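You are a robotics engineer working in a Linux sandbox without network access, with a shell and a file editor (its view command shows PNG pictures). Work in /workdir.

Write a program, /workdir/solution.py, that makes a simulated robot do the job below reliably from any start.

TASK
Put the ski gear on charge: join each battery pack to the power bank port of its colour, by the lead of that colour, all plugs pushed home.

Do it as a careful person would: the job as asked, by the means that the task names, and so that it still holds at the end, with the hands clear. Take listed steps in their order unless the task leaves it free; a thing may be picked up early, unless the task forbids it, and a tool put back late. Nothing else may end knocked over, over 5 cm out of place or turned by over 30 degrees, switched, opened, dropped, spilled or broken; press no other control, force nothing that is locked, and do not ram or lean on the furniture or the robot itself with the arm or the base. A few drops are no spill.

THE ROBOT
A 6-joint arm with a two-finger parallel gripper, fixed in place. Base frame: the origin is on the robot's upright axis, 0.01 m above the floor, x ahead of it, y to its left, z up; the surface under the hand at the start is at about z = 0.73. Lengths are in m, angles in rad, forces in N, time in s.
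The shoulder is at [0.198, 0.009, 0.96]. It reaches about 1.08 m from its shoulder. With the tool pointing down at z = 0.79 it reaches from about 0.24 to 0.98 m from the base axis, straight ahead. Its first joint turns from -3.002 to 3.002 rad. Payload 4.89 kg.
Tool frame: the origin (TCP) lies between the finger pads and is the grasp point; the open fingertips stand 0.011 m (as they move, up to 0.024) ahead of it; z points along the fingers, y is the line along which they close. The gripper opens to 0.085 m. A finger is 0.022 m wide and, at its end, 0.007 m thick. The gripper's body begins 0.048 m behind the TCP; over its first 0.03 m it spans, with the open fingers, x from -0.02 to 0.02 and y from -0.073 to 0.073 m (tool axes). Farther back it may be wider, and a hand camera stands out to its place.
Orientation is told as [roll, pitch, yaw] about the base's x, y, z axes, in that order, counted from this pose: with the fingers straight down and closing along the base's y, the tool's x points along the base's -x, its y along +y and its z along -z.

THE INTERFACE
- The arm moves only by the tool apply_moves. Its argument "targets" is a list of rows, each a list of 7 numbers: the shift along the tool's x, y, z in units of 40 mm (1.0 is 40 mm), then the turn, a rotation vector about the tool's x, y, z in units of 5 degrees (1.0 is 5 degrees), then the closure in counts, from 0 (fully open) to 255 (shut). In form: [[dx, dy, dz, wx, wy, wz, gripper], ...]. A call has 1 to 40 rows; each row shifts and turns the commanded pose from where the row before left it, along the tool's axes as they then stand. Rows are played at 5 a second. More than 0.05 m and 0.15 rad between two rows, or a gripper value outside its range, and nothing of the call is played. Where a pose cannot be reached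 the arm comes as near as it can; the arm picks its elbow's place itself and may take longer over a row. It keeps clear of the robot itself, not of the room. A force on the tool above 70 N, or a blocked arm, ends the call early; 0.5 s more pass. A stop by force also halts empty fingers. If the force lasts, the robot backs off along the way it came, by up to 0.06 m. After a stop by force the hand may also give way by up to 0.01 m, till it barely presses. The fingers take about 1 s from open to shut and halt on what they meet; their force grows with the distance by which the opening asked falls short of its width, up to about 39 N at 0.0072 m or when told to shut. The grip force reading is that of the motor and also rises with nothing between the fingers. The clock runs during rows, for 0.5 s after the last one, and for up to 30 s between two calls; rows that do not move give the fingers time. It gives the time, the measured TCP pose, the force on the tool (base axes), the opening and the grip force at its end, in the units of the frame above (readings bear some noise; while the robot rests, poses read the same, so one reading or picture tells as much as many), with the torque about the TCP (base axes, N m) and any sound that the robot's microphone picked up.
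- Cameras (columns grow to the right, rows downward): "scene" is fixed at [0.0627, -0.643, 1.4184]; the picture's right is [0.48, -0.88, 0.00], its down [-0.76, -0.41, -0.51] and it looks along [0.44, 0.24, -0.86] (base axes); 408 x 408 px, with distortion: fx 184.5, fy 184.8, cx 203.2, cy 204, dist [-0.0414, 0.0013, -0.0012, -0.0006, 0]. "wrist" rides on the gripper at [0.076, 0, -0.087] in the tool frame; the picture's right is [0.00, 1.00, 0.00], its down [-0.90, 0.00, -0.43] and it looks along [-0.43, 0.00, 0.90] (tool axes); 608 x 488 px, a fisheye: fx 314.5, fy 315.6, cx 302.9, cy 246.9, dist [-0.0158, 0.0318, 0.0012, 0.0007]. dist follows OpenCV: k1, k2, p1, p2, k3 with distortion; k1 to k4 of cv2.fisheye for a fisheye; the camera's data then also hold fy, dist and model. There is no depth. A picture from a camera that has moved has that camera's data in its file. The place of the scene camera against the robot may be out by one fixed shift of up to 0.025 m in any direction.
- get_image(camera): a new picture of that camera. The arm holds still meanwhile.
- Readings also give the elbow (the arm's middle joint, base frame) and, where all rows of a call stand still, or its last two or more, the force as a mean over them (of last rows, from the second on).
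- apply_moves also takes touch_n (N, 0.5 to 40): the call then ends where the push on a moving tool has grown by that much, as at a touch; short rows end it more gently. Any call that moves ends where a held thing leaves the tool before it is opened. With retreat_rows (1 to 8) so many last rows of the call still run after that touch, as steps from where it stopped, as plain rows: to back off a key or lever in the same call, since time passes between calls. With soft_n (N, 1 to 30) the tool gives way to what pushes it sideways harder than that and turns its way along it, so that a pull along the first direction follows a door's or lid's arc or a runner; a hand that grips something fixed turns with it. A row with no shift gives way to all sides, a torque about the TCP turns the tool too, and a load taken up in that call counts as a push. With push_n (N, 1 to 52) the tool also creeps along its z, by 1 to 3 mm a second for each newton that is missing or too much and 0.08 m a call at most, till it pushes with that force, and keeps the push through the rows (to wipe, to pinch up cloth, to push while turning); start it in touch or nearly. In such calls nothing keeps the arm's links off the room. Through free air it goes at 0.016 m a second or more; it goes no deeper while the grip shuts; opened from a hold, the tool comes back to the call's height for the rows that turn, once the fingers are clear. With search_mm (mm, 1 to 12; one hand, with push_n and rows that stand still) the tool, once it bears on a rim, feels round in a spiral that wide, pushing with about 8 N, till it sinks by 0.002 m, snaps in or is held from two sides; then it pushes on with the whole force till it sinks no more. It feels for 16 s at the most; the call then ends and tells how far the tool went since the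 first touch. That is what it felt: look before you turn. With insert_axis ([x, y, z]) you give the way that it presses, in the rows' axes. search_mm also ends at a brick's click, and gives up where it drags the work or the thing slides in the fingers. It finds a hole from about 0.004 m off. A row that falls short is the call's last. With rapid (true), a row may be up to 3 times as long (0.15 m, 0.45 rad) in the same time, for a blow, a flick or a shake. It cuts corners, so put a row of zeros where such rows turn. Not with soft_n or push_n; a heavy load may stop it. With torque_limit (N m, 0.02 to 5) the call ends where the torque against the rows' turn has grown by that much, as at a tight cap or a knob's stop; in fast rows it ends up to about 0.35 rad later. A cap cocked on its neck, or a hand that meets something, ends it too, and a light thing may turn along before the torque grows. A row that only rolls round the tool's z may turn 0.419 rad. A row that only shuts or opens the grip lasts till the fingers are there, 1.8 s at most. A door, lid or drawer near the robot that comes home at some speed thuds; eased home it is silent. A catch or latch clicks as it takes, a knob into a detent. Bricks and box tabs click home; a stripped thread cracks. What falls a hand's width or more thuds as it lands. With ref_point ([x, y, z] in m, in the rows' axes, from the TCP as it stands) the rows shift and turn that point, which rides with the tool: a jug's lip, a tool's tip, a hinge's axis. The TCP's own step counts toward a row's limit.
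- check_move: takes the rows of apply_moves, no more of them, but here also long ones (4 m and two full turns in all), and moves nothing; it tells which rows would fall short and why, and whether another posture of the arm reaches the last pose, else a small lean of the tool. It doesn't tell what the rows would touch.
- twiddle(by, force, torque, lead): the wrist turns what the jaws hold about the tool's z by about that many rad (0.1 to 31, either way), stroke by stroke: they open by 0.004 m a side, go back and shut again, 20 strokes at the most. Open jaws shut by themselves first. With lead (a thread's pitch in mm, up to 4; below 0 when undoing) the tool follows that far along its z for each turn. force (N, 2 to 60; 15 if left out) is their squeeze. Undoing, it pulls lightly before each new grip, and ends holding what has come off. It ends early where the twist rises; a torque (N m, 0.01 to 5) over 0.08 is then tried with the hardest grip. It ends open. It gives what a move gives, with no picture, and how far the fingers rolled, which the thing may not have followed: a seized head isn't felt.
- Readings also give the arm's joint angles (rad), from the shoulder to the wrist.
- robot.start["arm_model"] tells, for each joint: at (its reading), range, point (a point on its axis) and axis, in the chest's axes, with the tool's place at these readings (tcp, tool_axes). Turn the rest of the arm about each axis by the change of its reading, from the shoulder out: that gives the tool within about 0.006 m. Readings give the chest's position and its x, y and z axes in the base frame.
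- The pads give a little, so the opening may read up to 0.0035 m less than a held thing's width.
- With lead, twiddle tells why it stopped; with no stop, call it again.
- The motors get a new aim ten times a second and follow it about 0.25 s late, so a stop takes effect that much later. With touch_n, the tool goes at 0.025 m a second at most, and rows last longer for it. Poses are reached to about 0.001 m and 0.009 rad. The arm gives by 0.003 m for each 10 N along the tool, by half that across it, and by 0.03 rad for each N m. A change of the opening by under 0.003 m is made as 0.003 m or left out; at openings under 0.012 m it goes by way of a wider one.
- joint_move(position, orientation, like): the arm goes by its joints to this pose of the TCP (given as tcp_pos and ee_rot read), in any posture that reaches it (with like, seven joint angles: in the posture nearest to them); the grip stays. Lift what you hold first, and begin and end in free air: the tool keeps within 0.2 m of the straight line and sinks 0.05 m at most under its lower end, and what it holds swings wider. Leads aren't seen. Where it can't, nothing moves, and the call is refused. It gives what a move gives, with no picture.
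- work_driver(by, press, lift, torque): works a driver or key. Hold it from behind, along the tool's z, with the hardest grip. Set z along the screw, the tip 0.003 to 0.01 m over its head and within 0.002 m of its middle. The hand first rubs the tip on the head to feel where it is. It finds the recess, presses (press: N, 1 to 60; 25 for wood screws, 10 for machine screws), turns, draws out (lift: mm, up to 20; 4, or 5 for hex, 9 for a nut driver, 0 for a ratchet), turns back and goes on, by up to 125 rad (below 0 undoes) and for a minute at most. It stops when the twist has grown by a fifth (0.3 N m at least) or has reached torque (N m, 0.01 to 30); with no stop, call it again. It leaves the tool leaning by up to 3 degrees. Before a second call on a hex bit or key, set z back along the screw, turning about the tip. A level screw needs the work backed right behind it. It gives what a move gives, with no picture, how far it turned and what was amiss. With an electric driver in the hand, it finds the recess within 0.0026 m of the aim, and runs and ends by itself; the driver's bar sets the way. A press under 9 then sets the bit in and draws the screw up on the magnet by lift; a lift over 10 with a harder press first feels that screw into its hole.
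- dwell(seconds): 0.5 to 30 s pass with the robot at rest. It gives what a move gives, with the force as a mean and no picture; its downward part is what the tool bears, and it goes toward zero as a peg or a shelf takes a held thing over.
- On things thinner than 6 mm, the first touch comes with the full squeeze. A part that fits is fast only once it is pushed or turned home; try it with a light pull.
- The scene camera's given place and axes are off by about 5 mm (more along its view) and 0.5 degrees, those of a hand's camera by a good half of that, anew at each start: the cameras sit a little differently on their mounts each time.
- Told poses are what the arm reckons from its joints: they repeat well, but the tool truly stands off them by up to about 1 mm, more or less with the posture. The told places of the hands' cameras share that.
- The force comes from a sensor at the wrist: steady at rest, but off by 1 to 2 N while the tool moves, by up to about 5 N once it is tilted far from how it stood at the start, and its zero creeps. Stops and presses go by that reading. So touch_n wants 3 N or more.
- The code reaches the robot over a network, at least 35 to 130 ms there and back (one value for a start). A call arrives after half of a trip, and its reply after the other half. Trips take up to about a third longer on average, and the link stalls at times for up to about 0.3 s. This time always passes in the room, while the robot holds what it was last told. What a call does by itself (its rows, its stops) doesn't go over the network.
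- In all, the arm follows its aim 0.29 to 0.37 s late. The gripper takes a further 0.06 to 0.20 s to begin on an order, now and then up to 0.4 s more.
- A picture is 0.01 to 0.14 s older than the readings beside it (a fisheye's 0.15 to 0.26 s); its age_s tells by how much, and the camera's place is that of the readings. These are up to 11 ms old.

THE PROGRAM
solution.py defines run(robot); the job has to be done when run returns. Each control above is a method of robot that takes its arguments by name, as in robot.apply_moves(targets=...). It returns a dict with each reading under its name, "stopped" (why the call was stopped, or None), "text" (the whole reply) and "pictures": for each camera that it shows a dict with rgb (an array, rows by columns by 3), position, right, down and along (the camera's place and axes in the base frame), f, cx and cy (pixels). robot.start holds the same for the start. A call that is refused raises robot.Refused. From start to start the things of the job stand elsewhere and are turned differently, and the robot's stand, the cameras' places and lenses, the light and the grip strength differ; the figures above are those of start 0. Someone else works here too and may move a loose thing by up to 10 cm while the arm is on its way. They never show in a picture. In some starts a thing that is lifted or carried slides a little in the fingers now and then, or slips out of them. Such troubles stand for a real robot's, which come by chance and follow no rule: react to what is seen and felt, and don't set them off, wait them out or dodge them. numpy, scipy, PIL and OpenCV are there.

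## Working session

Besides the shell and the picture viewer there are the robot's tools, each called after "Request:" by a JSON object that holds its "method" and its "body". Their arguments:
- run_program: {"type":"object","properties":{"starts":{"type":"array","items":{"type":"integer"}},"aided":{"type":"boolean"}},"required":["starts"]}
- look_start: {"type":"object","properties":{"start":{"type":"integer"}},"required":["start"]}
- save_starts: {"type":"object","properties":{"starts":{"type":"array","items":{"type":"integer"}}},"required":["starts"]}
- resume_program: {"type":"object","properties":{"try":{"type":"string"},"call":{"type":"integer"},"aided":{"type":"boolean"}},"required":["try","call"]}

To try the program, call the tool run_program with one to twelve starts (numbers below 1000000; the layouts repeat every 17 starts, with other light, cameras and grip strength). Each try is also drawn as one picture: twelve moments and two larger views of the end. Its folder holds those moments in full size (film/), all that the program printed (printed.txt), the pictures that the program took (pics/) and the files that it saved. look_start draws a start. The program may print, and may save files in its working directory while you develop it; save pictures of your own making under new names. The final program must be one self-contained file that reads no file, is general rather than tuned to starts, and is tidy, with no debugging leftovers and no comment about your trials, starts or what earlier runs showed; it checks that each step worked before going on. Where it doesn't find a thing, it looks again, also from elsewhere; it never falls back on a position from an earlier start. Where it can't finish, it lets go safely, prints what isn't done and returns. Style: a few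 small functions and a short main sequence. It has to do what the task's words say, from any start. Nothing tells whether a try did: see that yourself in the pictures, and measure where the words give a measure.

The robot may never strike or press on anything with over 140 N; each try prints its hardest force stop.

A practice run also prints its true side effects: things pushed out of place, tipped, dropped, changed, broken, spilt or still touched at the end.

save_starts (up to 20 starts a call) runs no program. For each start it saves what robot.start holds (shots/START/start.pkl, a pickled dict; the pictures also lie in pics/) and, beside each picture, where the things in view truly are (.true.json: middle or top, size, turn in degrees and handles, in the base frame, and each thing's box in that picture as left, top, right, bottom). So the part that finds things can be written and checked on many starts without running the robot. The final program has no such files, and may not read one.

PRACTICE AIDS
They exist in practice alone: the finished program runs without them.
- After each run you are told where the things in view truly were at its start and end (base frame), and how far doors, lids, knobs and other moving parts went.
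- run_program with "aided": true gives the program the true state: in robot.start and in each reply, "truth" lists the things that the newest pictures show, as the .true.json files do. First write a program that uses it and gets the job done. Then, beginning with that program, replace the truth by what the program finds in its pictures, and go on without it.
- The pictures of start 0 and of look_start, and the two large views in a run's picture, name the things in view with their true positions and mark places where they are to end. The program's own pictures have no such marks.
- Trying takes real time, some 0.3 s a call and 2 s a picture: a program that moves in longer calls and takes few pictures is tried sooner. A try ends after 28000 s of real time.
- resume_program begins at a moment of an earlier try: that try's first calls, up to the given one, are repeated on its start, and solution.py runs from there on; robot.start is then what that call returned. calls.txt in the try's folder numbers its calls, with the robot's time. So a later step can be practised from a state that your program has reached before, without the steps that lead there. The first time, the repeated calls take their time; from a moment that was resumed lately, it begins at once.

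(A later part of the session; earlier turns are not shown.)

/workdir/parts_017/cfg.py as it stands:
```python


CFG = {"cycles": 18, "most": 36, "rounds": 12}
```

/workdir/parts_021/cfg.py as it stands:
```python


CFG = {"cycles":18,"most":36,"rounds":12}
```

View /workdir/dev/a.png

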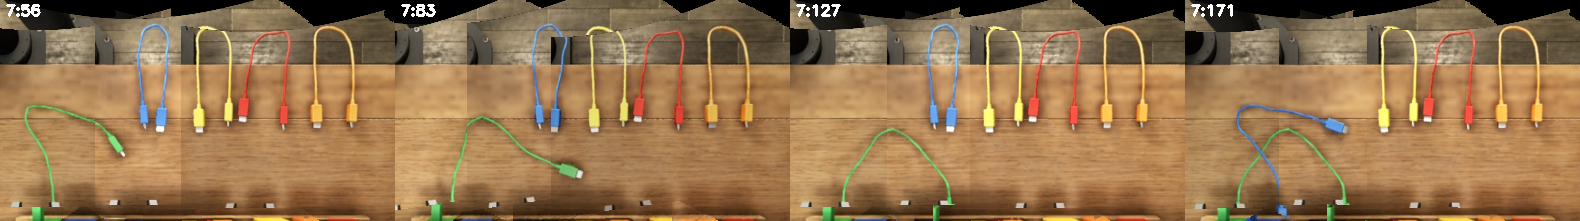

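```bash
cd /workdir && cat parts/cfg.py && cat build.sh && wc -l parts/*.py && cat parts/a_head.py
```

```text
CFG = {"cycles":4,"most":36,"rounds":0,"rack":"021_start7"}
cd /workdir; cat parts/a_head.py parts/b_see.py parts/c_act.py parts/z_debug.py parts/cfg.py > solution.py; python -c "import solution"
  318 parts/a_head.py
  189 parts/b_see.py
  410 parts/c_act.py
    3 parts/cfg.py
   20 parts/x1.py
   52 parts/x2.py
   22 parts/x3.py
   92 parts/z_debug.py
 1106 total
"""Join each battery pack to the power bank port of its colour.

After the rack has been surveyed, all poses are in the rack's frame: x along the rack, y into
the sockets, z up from the table. A plug's own frame is at the middle of its body, y toward its tip.
"""
import itertools
from collections import Counter
from dataclasses import dataclass, replace

import cv2
import numpy as np
from numpy.linalg import inv, norm
from scipy import ndimage
from scipy.optimize import least_squares
from scipy.spatial import cKDTree
from scipy.spatial.transform import Rotation

COLOURS = ("red", "orange", "yellow", "green", "blue")
BODY = {"flat": (0.017, 0.03, 0.011), "round": (0.013, 0.03, 0.012)}
TIP = 0.025
HOME = -0.016
TABLE_GUESS = 0.74
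EDGE = -0.27
SOCKET_HEIGHT = 0.045
PORT_PITCH = 0.034
FINGERTIP = 0.024
ALONG, INWARD, UP = np.eye(3)


class Failed(Exception):
    """A step did not work out."""


# ---- Poses and moves

def frame(position=(0, 0, 0), **angles):
    """A 4 x 4 pose; the angles (x=, y=, z=) turn about the fixed axes in the order given."""
    pose = np.eye(4)
    pose[:3, 3] = position
    if angles:
        pose[:3, :3] = Rotation.from_euler("".join(angles), list(angles.values())).as_matrix().reshape(3, 3)
    return pose


def nudge(change):
    """The pose given by a shift and a rotation vector."""
    pose = frame(change[:3])
    pose[:3, :3] = Rotation.from_rotvec(change[3:6]).as_matrix()
    return pose


def carry(pose, points):
    return np.asarray(points) @ pose[:3, :3].T + pose[:3, 3]


def apart(one, other):
    return norm((one - other)[:3, 3])


def heading_of(direction):
    return np.arctan2(-direction[0], direction[1])


def hand_pose(position, heading, lean):
    """Fingers down and leaning along the heading, the camera behind them."""
    return frame(position, x=lean, z=heading) @ frame(x=np.pi, z=-np.pi / 2)


class Arm:
    """Straight moves of the hand, and pictures from it, in the frame self.origin."""

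    def __init__(self, robot):
        self.robot = robot
        self.reading = robot.start
        self.closure = 0.0
        self.sounds = ""
        self.origin = self.mount = np.eye(4)
        self.told_camera = inv(self.pose) @ self.look().pose

    @property
    def pose(self):
        roll, pitch, yaw = self.reading["ee_rot"]
        return inv(self.origin) @ frame(self.reading["tcp_pos"], x=roll, y=pitch, z=yaw) @ frame(y=np.pi)

    @property
    def force(self):
        return self.reading["contact_force"] @ self.origin[:3, :3]

    @property
    def holding(self):
        return self.reading["gripper_width"] > 0.0006

    def rows(self, goals, step, angle=0.13):
        rows, here = [], self.pose
        for goal in goals:
            change = inv(here) @ goal
            shift, turn = change[:3, 3], Rotation.from_matrix(change[:3, :3]).as_rotvec()
            count = int(max(norm(shift) / step, norm(turn) / angle)) + 1
            for i in range(count):
                local = Rotation.from_rotvec(-turn * i / count).apply(shift / count)
                rows.append([*(local / 0.04).tolist(), *(np.degrees(turn / count) / 5).tolist(), self.closure])
            here = goal
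        return rows

    def still(self, count):
        return [[0, 0, 0, 0, 0, 0, self.closure]] * count

    def play(self, rows, **options):
        """True if all the rows were played."""
        for first in range(0, len(rows), 40):
            self.reading = self.robot.apply_moves(targets=rows[first:first + 40], **options)
            self.sounds += str(self.reading.get("heard") or "")
            if self.reading["stopped"] or "out of reach" in self.reading["text"]:
                return False
        return True

    def move(self, *goals, step=0.04, **options):
        return self.play(self.rows(goals, step) + self.still(3), **options)

    def shift(self, offset, **options):
        return self.move(frame(offset) @ self.pose, **options)

    def reaches(self, *goals):
        return "every row is in reach" in self.robot.check_move(targets=self.rows(goals, 0.5, 0.5))["text"]

    def open_to(self, width):
        self.closure = float(np.clip(255 * (1 - width / 0.0853), 0, 255))
        self.play(self.still(3))

    def aim(self, target, heading, lean, distance):
        """The hand's pose that has the target in the middle of its picture."""
        pose = hand_pose((0, 0, 0), heading, lean)
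        return frame(target - carry(pose @ self.told_camera, (0, 0, distance))) @ pose

    def look(self):
        return View(self.robot.get_image(camera="wrist")["pictures"]["wrist"], self.origin, self.mount)


# ---- Pictures

class View:
    """A picture of the fisheye hand camera."""

    def __init__(self, picture, origin, mount):
        self.rgb = picture["rgb"].astype(np.float32)
        told = frame(picture["position"])
        told[:3, :3] = np.transpose([picture["right"], picture["down"], picture["along"]])
        self.pose = inv(origin) @ told @ mount
        self.focal = np.array([picture["f"], picture["fy"]])
        self.centre = np.array([picture["cx"], picture["cy"]])
        self.angles = np.linspace(0, np.pi, 300)
        self.radii = self.angles * np.polyval([*picture["dist"][3::-1], 1], self.angles ** 2)
        self.masks, self.tint = colour_masks(self.rgb)
        self.coloured = np.any(list(self.masks.values()), axis=0)
        right, down = (np.indices(self.tint.shape)[::-1] - self.centre[:, None, None]) / self.focal[:, None, None]
        beside_hand = down < 0.11 + 0.7 * np.maximum(abs(right) - 0.26, 0)
        self.unhidden = beside_hand & (np.hypot(right, down) < 0.98) & (self.coloured | (self.rgb.min(2) < 225))

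    def pixels(self, points, mount=np.eye(4)):
        local = carry(inv(self.pose @ mount), points)
        aside = np.hypot(local[..., :1], local[..., 1:2]) + 1e-12
        radius = np.interp(np.arctan2(aside, local[..., 2:]), self.angles, self.radii)
        return self.centre + self.focal * local[..., :2] * (radius / aside)

    def sample(self, image, points):
        """The image's values where the points show; zero outside the picture."""
        columns, rows = np.clip(self.pixels(points) + 1.5, 0, np.add(image.shape[::-1], 1)).astype(int).T
        return np.pad(image, 1)[rows, columns]

    def shadow(self, points):
        """The mask of the pixels that a convex body covers."""
        hull = cv2.convexHull(self.pixels(points).round().astype(np.int32))
        return cv2.fillConvexPoly(np.zeros(self.tint.shape, np.uint8), hull, 1) > 0

    def on_plane(self, pixels, point, normal):
        offset = (np.asarray(pixels) - self.centre) / self.focal
        radius = norm(offset, axis=-1, keepdims=True) + 1e-12
        angle = np.interp(radius, self.radii, self.angles)
        rays = np.concatenate([offset / radius * np.sin(angle), np.cos(angle)], -1) @ self.pose[:3, :3].T
        eye = self.pose[:3, 3]
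        return eye + rays * ((point - eye) @ normal / (rays @ normal))[..., None]


def blur(image, sigma):
    return cv2.GaussianBlur(image.astype(np.float32), (0, 0), sigma)


def colour_masks(rgb):
    """Masks of the five colours, judged against the wooden table, and a tint: above 0 yellow, below 0 orange.

    Glare makes yellow and orange look alike, so their masks overlap there.
    """
    light = blur(np.minimum(rgb, 170) + 86 * np.arctanh(np.maximum(rgb - 170, 0) / 86), 0.5)
    hue, saturation, value = cv2.split(cv2.cvtColor(light, cv2.COLOR_RGB2HSV))
    woody = (abs(hue - 31) < 13) & (abs(saturation - 0.47) < 0.18) & (value > 90)
    wood = np.median(light[woody] if woody.any() else light.reshape(-1, 3), axis=0) + 0.1
    chroma = saturation * value / wood[1]
    red, green, blue = cv2.split(light / wood * np.float32([1.27, 1, 0.68]))
    redness, yellowness, glare = red - green, green - blue, rgb[..., 0] > 242
    contrast = green - cv2.medianBlur(np.clip(green * 100, 0, 255).astype(np.uint8), 91) / 100
    warm = np.where(glare, yellowness > np.clip(0.7 - 0.8 * contrast, 0.3, 0.46),
                    (abs(hue - 51) < 36) & ((yellowness > 0.46) | (saturation > 0.76) & (chroma > 0.55)))
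    tint = warm * np.where(glare, 0.2 * np.tanh(2.5 * yellowness - 2.7 * redness - 0.8),
                           np.tanh(5 + 3.3 * yellowness - 21 * redness))
    nearby = blur(tint, 2) / (blur(warm, 2) + 0.01)
    return {
        "red": (abs(hue - 178) > 163) & (chroma > 0.45) & (saturation > 0.4) & ~warm,
        "orange": warm & (nearby < 0.22),
        "yellow": warm & (nearby > -0.22),
        "green": (abs(hue - 126) < 39) & (chroma > 0.2) & (saturation > 0.22) & ~glare,
        "blue": (abs(hue - 215) < 36) & (chroma > 0.16) & (saturation > 0.2),
    }, tint


def blobs(mask, least):
    count, labels, stats, centres = cv2.connectedComponentsWithStats(mask.astype(np.uint8))
    return [(labels == i, centres[i]) for i in range(1, count) if stats[i, cv2.CC_STAT_AREA] >= least]


# ---- The rack

def rack_frame(middle, along):
    heading = np.arctan2(along[1], along[0])
    return frame(middle, z=heading if np.cross(along, middle)[2] > 0 else heading + np.pi)


def spot_bank(view):
    """The bank shows as five evenly spaced patches of different colours."""
    found = [(colour, view.on_plane(centre, UP * (TABLE_GUESS + SOCKET_HEIGHT), UP)) for colour in COLOURS
             for _, centre in blobs(ndimage.binary_opening(view.masks[colour], np.ones((2, 2))), 20)]
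    places = np.array([place for _, place in found])
    best, least = None, 0.008
    for first, last in itertools.combinations(places, 2):
        if abs(norm(last - first) / (4 * PORT_PITCH) - 1) < 0.15:
            gaps = norm(np.linspace(first, last, 5)[:, None] - places, axis=2)
            if len({found[i][0] for i in gaps.argmin(1)}) >= 4 and gaps.min(1).max() < least:
                best, least = rack_frame((first + last) / 2, last - first), gaps.min(1).max()
    return best


def find_bank(arm):
    """Look round from high up, beginning on the side where the hand is."""
    x, y, z = arm.pose[:3, 3]
    bearings = sorted((-1.2, -0.6, 0.0, 0.6, 1.2), key=lambda bearing: abs(bearing - np.arctan2(y, x)))
    arm.shift(UP * (1.13 - z))
    for reach, bearing in itertools.product((0.5, 0.62, 0.42), bearings):
        place = np.array([reach * np.cos(bearing), reach * np.sin(bearing), 1.13])
        swing = np.linspace(0, bearing - np.arctan2(arm.pose[1, 3], arm.pose[0, 3]), 5)
        arm.move(*[frame(z=angle) @ arm.pose for angle in swing], hand_pose(place, bearing - np.pi / 2, 0.35))
        rack = spot_bank(arm.look())
        if rack is not None:
            return rack
    raise Failed("the power bank was not found")


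def spot_holes(view, rack):
    """Dark holes in the coloured parts of the rack's face, as (view, pixel, hue round the hole)."""
    value, holes = view.rgb.max(2), []
    for hole, centre in blobs(ndimage.binary_fill_holes(view.coloured) & ~view.coloured, 20):
        x, _, z = carry(inv(rack), view.on_plane(centre, rack[:3, 3], rack[:3, 1]))
        if abs(z) > 0.025:
            continue
        ring = np.median(view.rgb[ndimage.binary_dilation(hole, iterations=3) & ~hole], axis=0)
        dark = np.clip(2.2 - 3 * value / ring.max(), 0, 1) * hole
        if (dark > 0.5).sum() < 0.25 * hole.sum():
            continue
        outline = view.on_plane(np.argwhere(dark > 0.5)[:, ::-1], rack[:3, 3], rack[:3, 1])
        width, _, height = np.ptp(carry(inv(rack), outline), axis=0)
        if abs(width - (0.013 if abs(x) < 2.7 * PORT_PITCH else 0.006)) < 0.0035 and height < 0.009:
            hue = cv2.cvtColor(ring[None, None], cv2.COLOR_RGB2HSV)[0, 0, 0]
            holes.append((view, np.array(ndimage.center_of_mass(dark)[::-1]), (hue + 60) % 360))
    return holes


def group_holes(holes, rack):
    """Sort the sightings by socket, on the line where most of their rays meet."""
    places = [carry(inv(rack), [view.on_plane(pixel, carry(rack, INWARD * depth), carry(frame(z=turn), rack[:3, 1]))
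                                for view, pixel, _ in holes])
              for depth in np.arange(-0.025, 0.026, 0.002) for turn in np.arange(-0.06, 0.061, 0.015)]
    places = max(places, key=lambda points: np.exp(-norm(points - points[:, None], axis=2) / 0.003).sum())
    groups = {tuple(np.flatnonzero(norm(places - place, axis=1) < 0.012)) for place in places}
    return [(places[list(group)].mean(0), [holes[i] for i in group]) for group in groups if len(group) >= 2]


def triangulate(groups, rack):
    """The sockets' places, near one level line, and the error of the camera's mount, fitted together."""
    def misfit(x):
        places = x[6:].reshape(-1, 3)
        errors = [view.pixels(place, nudge(x)) - pixel
                  for place, (_, holes) in zip(carry(rack, places), groups) for view, pixel, _ in holes]
        along, inward, up = places.T
        off_line = np.append(inward - np.polyval(np.polyfit(along, inward, 1), along), up - up.mean())
        return np.concatenate([*errors, off_line / 0.0005, x[:3] / 0.006, x[3:6] / 0.012])

    fit = least_squares(misfit, np.concatenate([np.zeros(6), *[place for place, _ in groups]]), loss="soft_l1", x_scale=0.001)
    debug("ba", [len(g) for _, g in groups], np.std(fit.fun[:-26]), abs(fit.fun).max(), fit.x[:6] * 1000)
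    return carry(rack, fit.x[6:].reshape(-1, 3)), nudge(fit.x)


def survey_rack(arm):
    """Find the ten sockets from several sides, and make the rack's frame the arm's."""
    rack, holes = find_bank(arm), []
    stations = [(0.17, 0, 0.5), (0.14, 0.3, 0.65), (0.06, -0.6, 0.55), (0, 0, 0.2), (-0.12, 0.6, 0.55), (-0.18, 0, 0.55),
                (-0.24, 0.3, 0.65), (-0.26, 0, 0.7), (-0.1, 0, 0.7), (0.1, 0, 0.7), (0.22, -0.3, 0.7)]
    for number, (along, turn, lean) in enumerate(stations):
        arm.move(arm.aim(carry(rack, ALONG * along), heading_of(rack[:3, 1]) + turn, lean, 0.21))
        holes += spot_holes(arm.look(), rack)
        groups = group_holes(holes, rack) if number >= 6 and holes else []
        if len(groups) == 2 * len(COLOURS):
            break
    else:
        raise Failed("not all sockets were found")
    places, arm.mount = triangulate(groups, rack)
    arm.origin = rack_frame(places.mean(0) - UP * SOCKET_HEIGHT, np.linalg.svd(places - places.mean(0))[2][0])
    hues = [np.median([hue for _, _, hue in group]) for _, group in groups]
    ports, packs = np.split(np.argsort(norm(places - rack[:3, 3], axis=1)), 2)
    return {(colour, kind): carry(inv(arm.origin), places[i]) for kind, members in zip(BODY, (ports, packs))
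            for colour, i in zip(COLOURS, sorted(members, key=hues.__getitem__))}
```

```bash
cd /workdir && cat parts/b_see.py
```

```text
# ---- Leads and plugs

@dataclass
class Plug:
    colour: str
    kind: str
    pose: np.ndarray
    roll: float = 0.0
    misfit: float = 0.0
    tint: float = 0.0
    cord: list = None


@dataclass
class Lead:
    """A loose lead. Its pose is on the table between its plugs and points away from its middle."""
    colour: str
    plugs: list
    pose: np.ndarray
    points: np.ndarray
    on_edge: bool


def lattice(low, high, pitch):
    axes = [np.linspace(a, b, int(round((b - a) / pitch)) + 1) for a, b in zip(low, high)]
    return np.stack(np.meshgrid(*axes), axis=-1).reshape(-1, 3)


CORNERS = lattice((-0.5,) * 3, (0.5,) * 3, 1)
RING = np.array([(np.cos(angle), 0, np.sin(angle)) for angle in np.arange(10) * np.pi / 5])
ROUGH = (0.004, 0.004, 0.004, 0.1, 0.05, 0.3)
SLEEVE = np.vstack([RING * 0.0036 - INWARD * 0.015, RING * 0.0023 - INWARD * 0.023])
CORD = np.vstack([RING * 0.003 - INWARD * 0.021, RING * 0.003 - INWARD * 0.04])
ASIDE = 0.035
FRONT_ROW = [(-0.3, -0.06, 0), (-0.2, -0.06, 0.5), (-0.1, -0.06, -0.2), (0, -0.06, 0.5), (0.1, -0.06, -0.3),
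             (0.18, -0.06, 0.35), (0.27, -0.06, -0.2)]
BACK_ROW = [(x, -0.22, -0.3) for x in (0.22, 0.1, -0.02, -0.14, -0.22, -0.3)]


def carve(views):
    """For each colour, the points over the table and off its edge that the views agree in showing in that colour."""
    points = np.vstack([lattice((-0.44, -0.37, 0.002), (0.4, -0.012, 0.072), 0.002),
                        lattice((-0.44, -0.37, -0.03), (0.4, EDGE, 0), 0.002)])
    for view in views:
        points = points[~view.sample(view.unhidden & ~ndimage.binary_dilation(view.coloured), points)]
    return {colour: points[sum(view.sample(view.masks[colour] & view.unhidden, points) for view in views) >= 3]
            for colour in COLOURS}


def beyond_outline(view, points, pixels):
    """How many pixels each pixel lies outside the outline of a convex part."""
    hull = view.pixels(points)
    hull = hull[cv2.convexHull(hull.astype(np.float32), returnPoints=False)[:, 0]]
    sides = np.roll(hull, -1, axis=0) - hull
    normals = sides[:, ::-1] * (1, -1) / norm(sides, axis=1, keepdims=True)
    return (normals @ pixels.T - (hull * normals).sum(1)[:, None]).max(0)


def beyond_plug(view, kind, pose, pixels):
    body = (CORNERS[:, None] * (BODY[kind] - np.where(np.eye(3), 0.0006, 0.0036))).reshape(-1, 3)
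    return np.minimum(beyond_outline(view, carry(pose, body), pixels), beyond_outline(view, carry(pose, SLEEVE), pixels))


def fit_plug(views, guess, spread, rivals=()):
    """Move the plug's outline onto its colour in all views, leaving out the rivals; spread tells how sure the guess is."""
    patches = []
    for view in sorted(views, key=lambda view: apart(view.pose, guess.pose))[:5]:
        near = view.shadow(carry(guess.pose, CORNERS * (0.027, 0.044, 0.02)))
        for part in [carry(guess.pose, CORD)] + [carry(pose, CORNERS * (0.019, 0.035, 0.014)) for pose in rivals]:
            near &= ~view.shadow(part)
        near &= view.unhidden & (view.masks[guess.colour] | ~view.coloured)
        patches.append((view, np.argwhere(near)[:, ::-1], view.masks[guess.colour][near], view.tint[near]))

    def cover(x, softness):
        pose = guess.pose @ nudge(x[:6] * spread) @ nudge((0, 0, 0, 0, guess.roll, 0))
        beyond = np.concatenate([beyond_plug(view, guess.kind, pose, pixels) for view, pixels, _, _ in patches])
        return 0.5 - 0.5 * np.tanh((beyond - 0.7 - 0.03 * x[6]) / softness)

    seen, tint = [np.concatenate([patch[i] for patch in patches]) for i in (2, 3)]
    x = np.zeros(7)
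    for softness in (2, 1):
        x = least_squares(lambda x: np.append(cover(x, softness) - seen, x), x, method="lm", ftol=1e-3, max_nfev=100).x
    inside = cover(x, 1) > 0.5
    misfit = ((inside != seen).sum() + 10) / (inside.sum() + 10)
    return replace(guess, pose=guess.pose @ nudge(x[:6] * spread), misfit=misfit, tint=tint[inside].sum() / (inside.sum() + 1))


def plug_stencil(heading):
    """Seen from above, in cells of 2 mm: a body with a stub of cord behind it, and nothing round them."""
    x, y, _ = carry(frame(z=-heading), lattice((-32, -32, 0), (32, 32, 0), 0.5)).T
    zones = [(abs(x) < 7) & (abs(y) < 15), (abs(x) < 2) & (abs(y + 23) < 8), (abs(abs(x) - 7) < 2.5) & (abs(y + 23) < 5),
             (abs(x) < 10) & (abs(y) < 17), (abs(x) < 13) & (abs(y - 2) < 20)]
    stencil = cv2.resize(np.select(zones, (1, 2.5, -2, 0, -0.6)).reshape(129, 129), (33, 33), interpolation=cv2.INTER_AREA)
    return stencil / stencil[stencil > 0].sum()


def likely_places(points):
    """Level poses where a lead's points have the shape of a plug, best first."""
    points = points[points[:, 1] + 0.5 * points[:, 2] < -0.015]
    top = np.zeros((250, 500), np.float32)
    top[tuple(np.round(points[:, 1::-1] / 0.002 + 250).astype(int).T)] = 1
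    headings = np.arange(36) * np.pi / 18
    scores = np.array([cv2.filter2D(top, -1, plug_stencil(heading)) for heading in headings])
    peaks, poses = (scores == ndimage.maximum_filter(scores, 7, mode="wrap")) & (scores > 0.55), []
    for turn, row, column in np.argwhere(peaks)[np.argsort(-scores[peaks])][:12]:
        place = (np.array([column, row]) - 250) * 0.002
        heights = points[norm(points[:, :2] - place, axis=1) < 0.012, 2]
        poses.append(frame((*place, np.median(heights) - 0.002), z=headings[turn]))
    return poses


def find_plugs(scene, colour):
    """The loose plugs of one colour."""
    kinds = [kind for kind in BODY if (colour, kind) not in scene.seated]
    side = {"yellow": 1, "orange": -1}.get(colour, 0)
    poses = [pose for pose in likely_places(scene.clouds[colour])
             if all(apart(pose, frame(place + INWARD * HOME)) > 0.02 for place in scene.seated.values())]
    fits, sure = [], []
    for pose in poses:
        if len(sure) < len(kinds) and all(apart(pose, plug.pose) > 0.012 for plug in sure):
            rivals = [other for other in poses if 0.013 < apart(pose, other) < 0.04][:1]
            ways = [fit_plug(scene.views, Plug(colour, kind, pose), ROUGH, rivals) for kind in kinds]
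            if "flat" in kinds and min(plug.misfit for plug in ways) > 0.12:
                ways.append(fit_plug(scene.views, Plug(colour, "flat", pose, np.pi / 2), ROUGH, rivals))
            ways = [plug for plug in ways if side * plug.tint > -0.05
                    and plug.misfit < (0.45 if len(follow_cord(scene.clouds[colour], plug.pose, 0.05)) > 5 else 0.2)]
            sure += [plug for plug in ways if plug.misfit < 0.15][:1]
            fits += ways
    choices = [[plug] for plug in fits] + [[one, other] for one, other in itertools.combinations(fits, 2)
                                           if one.kind != other.kind and apart(one.pose, other.pose) > 0.011]
    return min(choices, key=lambda plugs: sum(plug.misfit - 0.2 * side * plug.tint - 0.5 for plug in plugs), default=[])


def follow_cord(points, pose, length):
    """Poses along the cord behind a plug, each pointing toward the plug. Short hidden stretches are bridged."""
    tree, step = cKDTree(points), 0.005
    path = [carry(pose, -INWARD * back) for back in (0.013, 0.018, 0.023)]
    seen = len(path)
    while len(path) < min(3 + length / step, seen + 4):
        direction = (path[-1] - path[-3]) / norm(path[-1] - path[-3])
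        path.append(path[-1] + step * direction)
        near = tree.query_ball_point(path[-1], 0.005 + 0.001 * (len(path) - seen - 1))
        if near:
            aside, seen = points[near].mean(0) - path[-1], len(path)
            path[-1] = path[-1] + aside - direction * (aside @ direction)
    return [frame(path[i], z=heading_of(path[i - 2] - path[i + 2])) for i in range(2, seen - 2)]


def find_leads(scene):
    """The loose leads whose cords can be followed to their middles."""
    for colour in COLOURS:
        plugs = [plug for plug in scene.plugs.values() if plug.colour == colour]
        bend = np.array([pose[:3, 3] for plug in plugs for pose in plug.cord[18:31]])
        if len(bend) > 8:
            between = (plugs[0].pose + plugs[-1].pose)[:3, 3] * (0.5, 0.5, 0)
            pose = frame(between, z=heading_of(between - bend.mean(0)))
            parts = [part for plug in plugs for part in (plug.pose @ frame(INWARD * 0.01), plug.pose @ frame(-INWARD * 0.008), *plug.cord)]
            debug("bend", colour, bend[:, 2].max() * 1000, np.ptp(bend @ pose[:3, 0]) * 1000)
            yield Lead(colour, plugs, pose, np.array(parts)[:, :3, 3], bend[:, 2].max() > 0.012 and np.ptp(bend @ pose[:3, 0]) < 0.028)


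def trace_plug(scene, colour, kind):
    """A guess at a hidden plug: where the cord from its lead's other end goes out of sight."""
    for (other, _), socket in scene.seated.items():
        if other == colour:
            cord = [pose @ frame(z=np.pi) for pose in follow_cord(scene.clouds[colour], frame(socket + INWARD * HOME), 0.3)]
            if cord:
                return Plug(colour, kind, cord[-1] @ frame(INWARD * 0.023), misfit=1.0, cord=cord[::-1])
    raise Failed("the plug was not found")


class Scene:
    """What lies before the rack, and which sockets hold a plug, from a row of pictures."""

    def __init__(self, arm, sockets, stations, aside=0.0):
        arm.closure, self.views = 200.0, []
        for x, y, lean in stations[::1 if arm.pose[0, 3] < 0 else -1]:
            arm.move(arm.aim(np.array([x + aside, y, 0.03]), 4 * aside, lean, 0.29))
            self.views.append(arm.look())
        self.clouds = carve(self.views)
        self.seated = {(colour, kind): place for (colour, kind), place in sockets.items()
                       if (norm(self.clouds[colour] - place + INWARD * 0.03, axis=1) < 0.005).sum() > 8}
        self.plugs = {(colour, plug.kind): plug for colour in COLOURS for plug in find_plugs(self, colour)}
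        for plug in self.plugs.values():
            plug.cord = follow_cord(self.clouds[plug.colour], plug.pose, 0.17)
        self.leads = list(find_leads(self))
        debug_scene(self)
```

```bash
cd /workdir && sed -n 1,420p parts/c_act.py
```

```text
# ---- Room for the hand

def plug_grip(lean):
    """The hand's pose on a plug, with the fingertips just clear of the table."""
    sin, cos = np.sin(lean), np.cos(lean)
    return hand_pose((0, 0.001 - FINGERTIP * sin, FINGERTIP * cos + 0.011 * sin - 0.0059), 0, lean)


GRIPS = [plug_grip(lean) for lean in (0.45, 0.58, 0.7)]
CORD_GRIP = hand_pose((0, -0.002, FINGERTIP - 0.004), 0, 0.1)
HOLDS = (("flat", 0), ("round", 0), ("round", np.pi / 4), ("round", np.pi / 2))
PARKED = np.array([0, -0.165, 0.006])
LANES = np.linspace(0.17, -0.24, len(COLOURS))
LOOP = 0.168
PATIENCE = (60, 120, 20, 120, 20, 400)


def within(points, low, high):
    return np.all((points > low) & (points < high), axis=-1)


def level(pose):
    """The pose without its roll or a slight pitch, and not under the table."""
    x, y, z = pose[:3, 3]
    return frame((x, y, max(z, 0.0055)), x=np.arcsin(pose[2, 1]) * (abs(pose[2, 1]) > 0.05), z=heading_of(pose[:3, 1]))


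def backed(hand, distance):
    return hand @ frame(-UP * distance)


def obstacles(scene, colour, pose, size, without=None):
    """The points of the leads, but for those of one colour in a box, and the points of all that does not give way."""
    alike = {"yellow", "orange"} if colour in ("yellow", "orange") else {colour}
    metal = lattice((-0.004, 0.016, -0.002), (0.004, TIP, 0.002), 0.002)
    clouds = [*scene.clouds.items(), *[(plug.colour, carry(plug.pose, metal)) for plug in scene.plugs.values()]]
    loose = np.vstack([cloud[~(within(carry(inv(pose), cloud), -size / 2, size / 2) & (other in alike))]
                       for other, cloud in clouds if other != without])
    loose = loose[loose[:, 1] + 0.5 * loose[:, 2] < -0.015]
    stiff = [lattice((-0.3, 0, 0), (0.3, 0, 0.1), 0.005), lattice((-0.3, -0.008, 0), (0.3, -0.008, 0.015), 0.005)]
    for socket in scene.seated.values():
        stiff += [socket + lattice((-0.008, -0.04, -0.006), (0.008, 0, 0.006), 0.004),
                  loose[norm(loose - socket + INWARD * 0.04, axis=1) < 0.03]]
    return loose, np.vstack(stiff)


def crowding(hand, opening, loose, stiff):
    """How much is in the way of a hand that comes down along its fingers."""
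    def count(points, boxes):
        local = carry(inv(hand), points)
        local[:, 1] = abs(local[:, 1]) - opening / 2
        return sum(within(local, low, high).sum() for low, high in boxes)

    mouth = [((-0.012, -1, -1), (0.012, 0.007, 0.04)), ((-0.026, -1, -1), (0, -0.005, 0.04))]
    rest = [((-0.014, -1, -1), (0.014, 0.016, 0.02)), ((-0.02, -1, -1), (0.02, 0.045, -0.017)), ((0, -1, -1), (0.1, 0.025, -0.065))]
    caught = count(loose[loose[:, 2] > 0.018], [((-0.026, -1, -1), (0.012, -0.003, 0.04))])
    return count(loose, mouth) + 3 * caught + 5 * count(stiff, mouth + rest)


def plug_crowding(scene, plug):
    """How hard it is to grip a plug where it lies."""
    others = obstacles(scene, plug.colour, plug.pose, np.add(BODY[plug.kind], (0.009, 0.023, 0.036)))
    awkward = plug.pose[1, 1] < -0.55 or plug.misfit >= 1
    return crowding(level(plug.pose) @ GRIPS[0], BODY[plug.kind][0] + 0.01, *others) + 1000 * awkward


def free_place(scene, plug):
    """A place in the parking row with room round it and within the reach of the plug's lead."""
    loose, stiff = obstacles(scene, plug.colour, plug.pose @ frame(-INWARD * 0.06), np.array([0.026, 0.17, 0.03]), plug.colour)
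    ends = [place - INWARD * 0.04 for (colour, _), place in scene.seated.items() if colour == plug.colour]
    for other in scene.plugs.values():
        if other.colour == plug.colour and other is not plug:
            loose = np.vstack([loose, carry(other.pose, lattice((-0.008, -0.03, -0.006), (0.008, 0.02, 0.006), 0.002))])

    def cost(place):
        strain = sum(max(norm(place - INWARD * 0.045 - end) - 0.23, 0) for end in ends)
        return crowding(frame(place) @ GRIPS[0], 0.04, loose, stiff) + 10000 * strain + 2000 * norm(place - wish)

    wish = PARKED + ALONG * np.clip(plug.pose[0, 3] + 0.04, -0.24, 0.22)
    return frame(min(wish + lattice((-0.1, -0.02, 0), (0.06, 0.04, 0), 0.01), key=cost))


def lane_move(scene, lead, lane):
    """A free place for a lead, if possible in its lane, and how bad it is to move the lead there now."""
    others, _ = obstacles(scene, lead.colour, lead.pose @ frame(-INWARD * 0.085), np.array([0.11, 0.26, 0.2]))
    others = others[within(others, -1, (1, -0.07, 0.03)), 0]
    cost, x = min(((abs(others - x) < 0.04).sum() + np.interp(abs(x - lane), (0, 0.02, 0.025, 0.5), (0, 40, 140, 240)), x)
                  for x in np.arange(-0.255, 0.21, 0.005))
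    for other in scene.leads:
        if other is not lead and within(other.points - lead.points[:, None], (-0.003, -0.003, 0.001), (0.003, 0.003, 1)).any():
            cost += np.interp(other.pose[1, 3], (-0.15, -0.1), (400, 130))
    return frame((x, PARKED[1], 0)), cost


def pinch_crowding(scene, colour, pose, opening):
    return crowding(pose @ CORD_GRIP, opening, *obstacles(scene, colour, pose, np.array([opening - 0.002, 0.06, 0.024])))


def lift_route(lead, pinch, place, heading, lean):
    """The hand's poses from a pinch on a lead's middle up, round to the heading, and trailing down onto a place."""
    up = [frame(lead.pose[:3, 1] * ahead + UP * height) @ pinch
          for ahead, height in ((0, 0), (0.005, 0.05), (0.04, 0.13), (0.08, 0.18), (0.12, 0.21))]
    down = [place @ frame((0, ahead - LOOP, height), z=heading)
            for ahead, height in ((0.22, 0.21), (0.16, 0.16), (0.085, 0.09), (0.045, 0.03), (0, 0.005))]
    between = frame((up[-1] + down[0])[:3, 3] / 2, z=(heading_of(pinch[:3, 1]) + heading) / 2)
    return [frame(pose[:3, 3], x=lean * pose[2, 3] / 0.21) @ frame(-pose[:3, 3]) @ pose @ CORD_GRIP for pose in (*up, between, *down)]


def lift_routes(scene, lead, place, right):
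    """Ways to lay a lead down with the plug of that kind on the right, best first. Leaning lengthens the reach."""
    options = [(pinch_crowding(scene, lead.colour, pose, 0.02) + 10 * abs(number - 30), pose, plug.kind)
               for plug in lead.plugs for number, pose in list(enumerate(plug.cord))[22:]]
    debug("cord", [int(option[0]) for option in options])
    for _, pose, kind in sorted(options, key=lambda option: option[0])[:4]:
        for lean, turned in itertools.product((0, 0.3, 0.6), (pose[1, 1] < 0, pose[1, 1] >= 0)):
            pinch = pose @ frame(-UP * 0.004 * (pose[1, 3] < EDGE - 0.02), z=np.pi * turned)
            debug("route", lean, debug_pose(pinch), kind)
            yield lift_route(lead, pinch, place, np.pi / 2 if (kind == right) == turned else -np.pi / 2, lean)


def pinches(scene, plug, place):
    """Pairs of hand poses that draw a plug toward a place by its cord, first those that disturb the least."""
    raised = np.vstack([cloud[cloud[:, 2] > 0.016] for cloud in scene.clouds.values()])
    raised, options = cKDTree(raised[:, :2]), []
    for number, pose in list(enumerate(plug.cord))[3:28]:
        goal = place @ frame(-INWARD * (0.023 + 0.005 * number))
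        if pose[1, 1] < -0.55:
            pose, goal = pose @ frame(z=np.pi), goal @ frame(z=np.copysign(np.pi / 2, pose[0, 1]))
        swept = raised.query_ball_point(np.linspace(pose[:2, 3], goal[:2, 3], 12)[3:], 0.015, return_length=True).max()
        options.append((pinch_crowding(scene, plug.colour, pose, 0.014) + 3 * swept + 2 * number, pose @ CORD_GRIP, goal @ CORD_GRIP))
    debug("cord", [int(option[0]) for option in options])
    return [option[1:] for option in sorted(options, key=lambda option: option[0])]


# ---- Handling

def come_over(arm, hand, opening):
    arm.closure = 255 * (1 - opening / 0.0853)
    if not (arm.move(frame(UP * 0.03) @ backed(hand, 0.09)) and arm.move(backed(hand, 0.06), step=0.005, touch_n=8)):
        raise Failed("the hand cannot get there")


def relax(arm, idle):
    """Give way till the hand neither pushes nor pulls."""
    for _ in range(3):
        load = arm.force - idle
        if norm(load) > 2:
            arm.shift(load * (0.00012, 0.00027, 0.00018) - UP * load[1] * 0.00003, step=0.004)


def grip_at(arm, hand):
    """Feel down along the fingers, take the weight off them and shut them."""
    idle = arm.force
    arm.move(backed(hand, 0.004), step=0.005, touch_n=5)
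    debug("down", (inv(hand) @ arm.pose)[:3, 3] * 1000, bool(arm.reading["stopped"]), arm.force)
    if apart(hand, arm.pose) > 0.008:
        raise Failed("something is under the fingers")
    arm.move(hand, step=0.002)
    debug("bottom", (inv(hand) @ arm.pose)[:3, 3] * 1000, arm.force - idle)
    relax(arm, idle)
    arm.open_to(0)
    if not arm.holding:
        raise Failed("the fingers shut on nothing")


def let_go(arm):
    """Open and lift; where a cord has caught on a finger, go down again and give it slack."""
    arm.open_to(max(arm.reading["gripper_width"], 0.006) + 0.007)
    for _ in range(4):
        low = arm.pose
        if low[2, 3] > 0.15:
            return
        if arm.move(backed(low, 0.03), frame(UP * 0.05) @ backed(low, 0.06), step=0.005, touch_n=6) or not arm.reading["stopped"]:
            return
        pull = arm.force * (1, 1, 0) + INWARD
        debug("FAILED snag", arm.force)
        arm.move(frame(UP * 0.003) @ low, step=0.005, touch_n=12)
        arm.shift(0.02 * pull / norm(pull), step=0.005, touch_n=6)


def pick_plug(arm, plug, grip):
    """Look once more from close by, and grip the plug by its sides."""
    come_over(arm, level(plug.pose) @ grip, BODY[plug.kind][0] + 0.01)
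    again = fit_plug([arm.look()], plug, (0.002, 0.002, 0.0005, 0.02, 0.02, 0.1))
    debug("hover", again.misfit, (inv(plug.pose) @ again.pose)[:3, 3] * 1000)
    if again.misfit > plug.misfit + 0.3:
        raise Failed("the plug is no longer there")
    moved = apart(again.pose, plug.pose) > 0.0025 or abs(again.pose[:3, 1] @ plug.pose[:3, 0]) > 0.06
    grip_at(arm, level(again.pose if moved else plug.pose) @ grip)
    debug("grip", arm.reading["gripper_width"], plug.kind)


def lay_down(arm, hand):
    if arm.holding:
        arm.move(backed(hand, max(arm.pose[2, 3] - hand[2, 3], 0.02)), backed(hand, 0.002), step=0.005, touch_n=5)


def lift_lead(arm, scene, lead, place, right):
    """Lift a lead by its middle, so that others slide off it, and lay it on the place."""
    for hand, *route in lift_routes(scene, lead, place, right):
        if arm.reaches(backed(hand, 0.12), hand, *route):
            break
    else:
        raise Failed("the cord cannot be reached")
    come_over(arm, hand, 0.02)
    grip_at(arm, hand)
    debug("pinched", arm.reading["gripper_width"], arm.pose[:3, 3] * 1000)
    if not arm.move(*route, step=0.005, touch_n=6) and arm.holding:
        debug("FAILED cut short")
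        arm.move(*route[-4:], step=0.005, touch_n=6)


def draw_plug(arm, scene, plug, place):
    """Take a hemmed-in plug by its cord and draw it to a place: over loose leads, but under joined ones."""
    for hand, goal in pinches(scene, plug, place)[:8]:
        if arm.reaches(backed(hand, 0.12), hand, goal):
            break
    else:
        raise Failed("the cord cannot be reached")
    come_over(arm, hand, 0.014)
    grip_at(arm, hand)
    debug("pinched", arm.reading["gripper_width"], arm.pose[:3, 3] * 1000)
    lift = frame(UP * (0.007 if scene.seated else 0.035))
    if not arm.move(lift @ arm.pose, lift @ goal, frame(UP * 0.035) @ goal, frame(UP * 0.006) @ goal, step=0.005, touch_n=5):
        back = (hand - arm.pose)[:3, 3] * (1, 1, 0)
        arm.shift(back * 0.02 / max(norm(back), 0.02), step=0.005, touch_n=5)


def check_held(arm, plug, grip):
    """The plug's pose in the hand. Only its front half shows against a clear ground."""
    view, width, meant = arm.look(), arm.reading["gripper_width"], arm.pose @ inv(grip)
    view.unhidden[:], view.coloured[:] = True, False
    view.unhidden[:int(view.pixels(meant[:3, 3])[1])] = False
    ways = [fit_plug([view], Plug(plug.colour, kind, meant, roll), (0.002, 0, 0.003, 0, 0, 0)) for kind, roll in HOLDS
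            if kind == plug.kind and abs(BODY[kind][0] * np.cos(roll) + BODY[kind][2] * np.sin(roll) - width) < 0.0008]
    if not ways:
        raise Failed("the plug is not in the fingers")
    seen = min(ways, key=lambda way: way.misfit)
    x, _, z = (inv(meant) @ seen.pose)[:3, 3]
    debug("held", seen.misfit, debug_pose(inv(meant) @ seen.pose), "true", debug_true(arm, seen))
    if seen.misfit > 0.25 or abs(z) > 0.003:
        raise Failed("the plug sits askew")
    return inv(grip) @ frame((x, 0, z - np.clip(z, -0.0004, 0.0004)))


def push_home(arm, most, most_at_rim):
    """Push in short steps, giving way sideways, till the plug goes no deeper. True if it has gone in at all."""
    idle, friction, touched, arm.sounds = arm.force, 0, 0, arm.sounds.replace("snap", "")
    debug_start = arm.pose[1, 3]
    for _ in range(16):
        x, y, z = arm.force - idle
        debug("   push", (arm.pose[1, 3] - debug_start) * 1000, arm.force - idle, arm.sounds)
        if "snap" not in arm.sounds:
            touched, friction = arm.pose[1, 3] if friction < 3 else touched, -y
        entered = "snap" in arm.sounds or arm.pose[1, 3] - touched > 0.0013
        if -y > (np.clip(friction + 8, 20, most) if entered else most_at_rim):
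            break
        arm.play(arm.rows([frame((x * 0.00012, 0.002, z * 0.0002 - 0.0001)) @ arm.pose], 0.0011))
    relax(arm, idle)
    return entered


def insert(arm, plug, grip, socket, spread):
    """Bring the held plug over the other cords into its socket, trying a little aside if need be. True if it snaps in."""
    def bring(*poses):
        if not arm.move(*poses, step=0.005, touch_n=10):
            raise Failed("the plug did not get to its socket")

    def hand(*offset):
        return frame(socket - INWARD * TIP + offset) @ inv(held)

    before = frame((socket[0] + 0.05 * (plug.kind == "round"), -0.1, 0.06), x=-0.25) @ GRIPS[0]
    bring(frame(ALONG * spread) @ backed(arm.pose, 0.06), before)
    for aside, rise in ((0, 0.0003), (0, 0.0016), (0, -0.001), (0.0015, 0.0003), (-0.0015, 0.0003)):
        held = check_held(arm, plug, grip)
        bring(hand(0, -0.025, 0.022), hand(0, -0.007, 0.02), hand(aside, -0.005, rise))
        arm.move(hand(aside, -0.002, rise), step=0.005)
        debug("before", debug_true(arm, Plug(plug.colour, plug.kind, frame(socket - INWARD * TIP)), True), arm.force)
        if push_home(arm, CFG["most"], 21):
            debug("after", debug_true(arm, Plug(plug.colour, plug.kind, frame(socket + INWARD * HOME)), True), arm.force)
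            return "snap" in arm.sounds
        arm.move(hand(0, -0.008, rise), step=0.003)
        bring(hand(0, -0.012, 0.022), before)
    raise Failed("the plug did not go in")


def grip_for(arm, socket):
    """The hand leans more for a socket at the edge of its reach."""
    return next((grip for grip in GRIPS if arm.reaches(frame(socket + UP * 0.02) @ grip)), GRIPS[-1])


def plug_in(arm, scene, plug, socket, spare):
    """True if the plug snaps in. If it cannot go in, it is laid on the spare place.

    A loop that tilts rolls the loose plug onto its side. Spreading the loop prevents that, and stretching it undoes it.
    """
    grip = grip_for(arm, socket)
    pick_plug(arm, plug, grip)
    pack = scene.seated.get((plug.colour, "round"))
    if pack is not None and arm.reading["gripper_width"] < BODY["flat"][2] + 0.001:
        debug("FAILED on side")
        arm.move(backed(arm.pose, 0.04), step=0.005, touch_n=5)
        side = np.sign(pack[0])
        return lay_down(arm, frame((pack[0] - 0.27 * side, -0.095, 0.009), z=1.4 * side) @ grip)
    try:
        return insert(arm, plug, grip, socket, 0.08 * (plug.kind == "round" and (plug.colour, "flat") in scene.plugs))
    except Failed:
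        lay_down(arm, spare @ grip)
        raise


def press_again(arm, socket):
    """With the fingers round its cord, push on the back of a plug that is in its socket but may not be home."""
    beside = frame(socket + INWARD * (HOME - 0.004)) @ grip_for(arm, socket)
    come_over(arm, beside, 0.026)
    if not arm.move(beside, frame((0, -0.031, -0.003)) @ beside, step=0.005, touch_n=6):
        raise Failed("the fingers cannot get behind the plug")
    arm.open_to(0.0055)
    push_home(arm, 46, 46)
    arm.shift(-INWARD * 0.002)
    arm.open_to(0.02)
    return arm.move(beside, step=0.005, touch_n=6) or "snap" in arm.sounds


# ---- The job

def attempt(step, arm, *arguments):
    """Do a step and let go. Gives what the step gave, or None if it failed."""
    try:
        return step(arm, *arguments)
    except Failed as failure:
        debug("FAILED", failure)
        return None
    finally:
        let_go(arm)


def lay_out(arm, sockets, firsts):
    """Part the leads and lay them side by side, clear of where the joined ones will hang, each first plug on the right."""
    lanes, tries = dict(zip(firsts, LANES)), Counter()
    for _ in range(CFG["rounds"]):
        scene, moves = Scene(arm, sockets, FRONT_ROW + BACK_ROW), []
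        if len(scene.leads) < len(COLOURS):
            scene = max(scene, Scene(arm, sockets, FRONT_ROW + BACK_ROW, ASIDE), key=lambda look: len(look.leads))
        for lead in scene.leads:
            place, cost = lane_move(scene, lead, lanes[lead.colour])
            spread = 2 * (scene.plugs.get((lead.colour, firsts[lead.colour]), lead).pose - lead.pose)[0, 3]
            tidy = lead.pose[1, 1] > 0.95 and spread > 0.028 and not lead.on_edge
            astray = min(apart(lead.pose, place), apart(lead.pose, frame(PARKED + ALONG * lanes[lead.colour]))) > 0.032
            if tries[lead.colour] < 4 and (astray or not tidy):
                moves.append((cost + 30 * tries[lead.colour], lead, place))
        debug("astray", len(scene.plugs), [(lead.colour, int(cost), debug_pose(lead.pose), int(1000 * place[0, 3])) for cost, lead, place in moves])
        if not moves:
            return
        cost, lead, place = min(moves, key=lambda move: move[0])
        debug("shift", lead.colour, "lead", int(1000 * place[0, 3]), int(cost))
        attempt(lift_lead, arm, scene, lead, place, firsts[lead.colour])
        tries[lead.colour] += 1


def advance(arm, scene, end, socket, tries):
    """Do the next thing that one end of a lead needs. True if it is home then."""
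    if end in scene.seated:
        debug("FAILED repress", end[0][0] + end[1][0])
        return press_again(arm, socket)
    if end not in scene.plugs and tries % len(PATIENCE) == 0:
        raise Failed("the plug was not found")
    plug = scene.plugs.get(end) or trace_plug(scene, *end)
    spare = free_place(scene, plug)
    debug("==", plug.colour, plug.kind, plug.misfit, debug_pose(plug.pose), "crowd", plug_crowding(scene, plug), "true", debug_true(arm, plug))
    if plug_crowding(scene, plug) > PATIENCE[tries % len(PATIENCE)] or not arm.reaches(level(plug.pose) @ GRIPS[0]):
        debug("shift", plug.colour, plug.kind, debug_pose(plug.pose), "to", spare[:2, 3] * 1000, "crowd", plug_crowding(scene, plug))
        return draw_plug(arm, scene, plug, spare)
    return plug_in(arm, scene, plug, socket, spare)


def join_all(arm, sockets, ends):
    """Plug the ends in, putting off any that gives trouble. Gives those left loose."""
    tries, pushed, aside = Counter(), set(), 0
    while True:
        scene = Scene(arm, sockets, FRONT_ROW, aside)
        pushed = set() if "pop" in arm.sounds else pushed - set(scene.plugs)
        arm.sounds = ""
        loose = [end for end in ends if end not in pushed or end not in scene.seated]
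        end = min(loose, key=lambda end: tries[end] // len(PATIENCE), default=None)
        if end is None or tries[end] >= 3 * len(PATIENCE) or sum(tries.values()) >= CFG["cycles"]:
            return loose
        aside = ASIDE * (-1) ** tries[end]
        if attempt(advance, arm, scene, end, sockets[end], tries[end]):
            pushed, aside = pushed | {end}, 0
        tries[end] += 1


def run(robot):
    arm = Arm(robot)
    try:
        sockets = survey_rack(arm)
    except Failed as failure:
        print(f"Not done: no lead is plugged in, since {failure}.")
        return
    debug_rack(arm, sockets)
    ends = sorted(sockets, key=lambda end: (-max(sockets[end[0], kind][0] for kind in BODY), -sockets[end][0]))
    lay_out(arm, sockets, dict(ends[::2]))
    loose = join_all(arm, sockets, ends)
    if loose:
        print("Not done: these plugs are not home:", ", ".join(" ".join(end) for end in loose[:CFG["cycles"]]))
    else:
        print("All ten plugs are home.")
```

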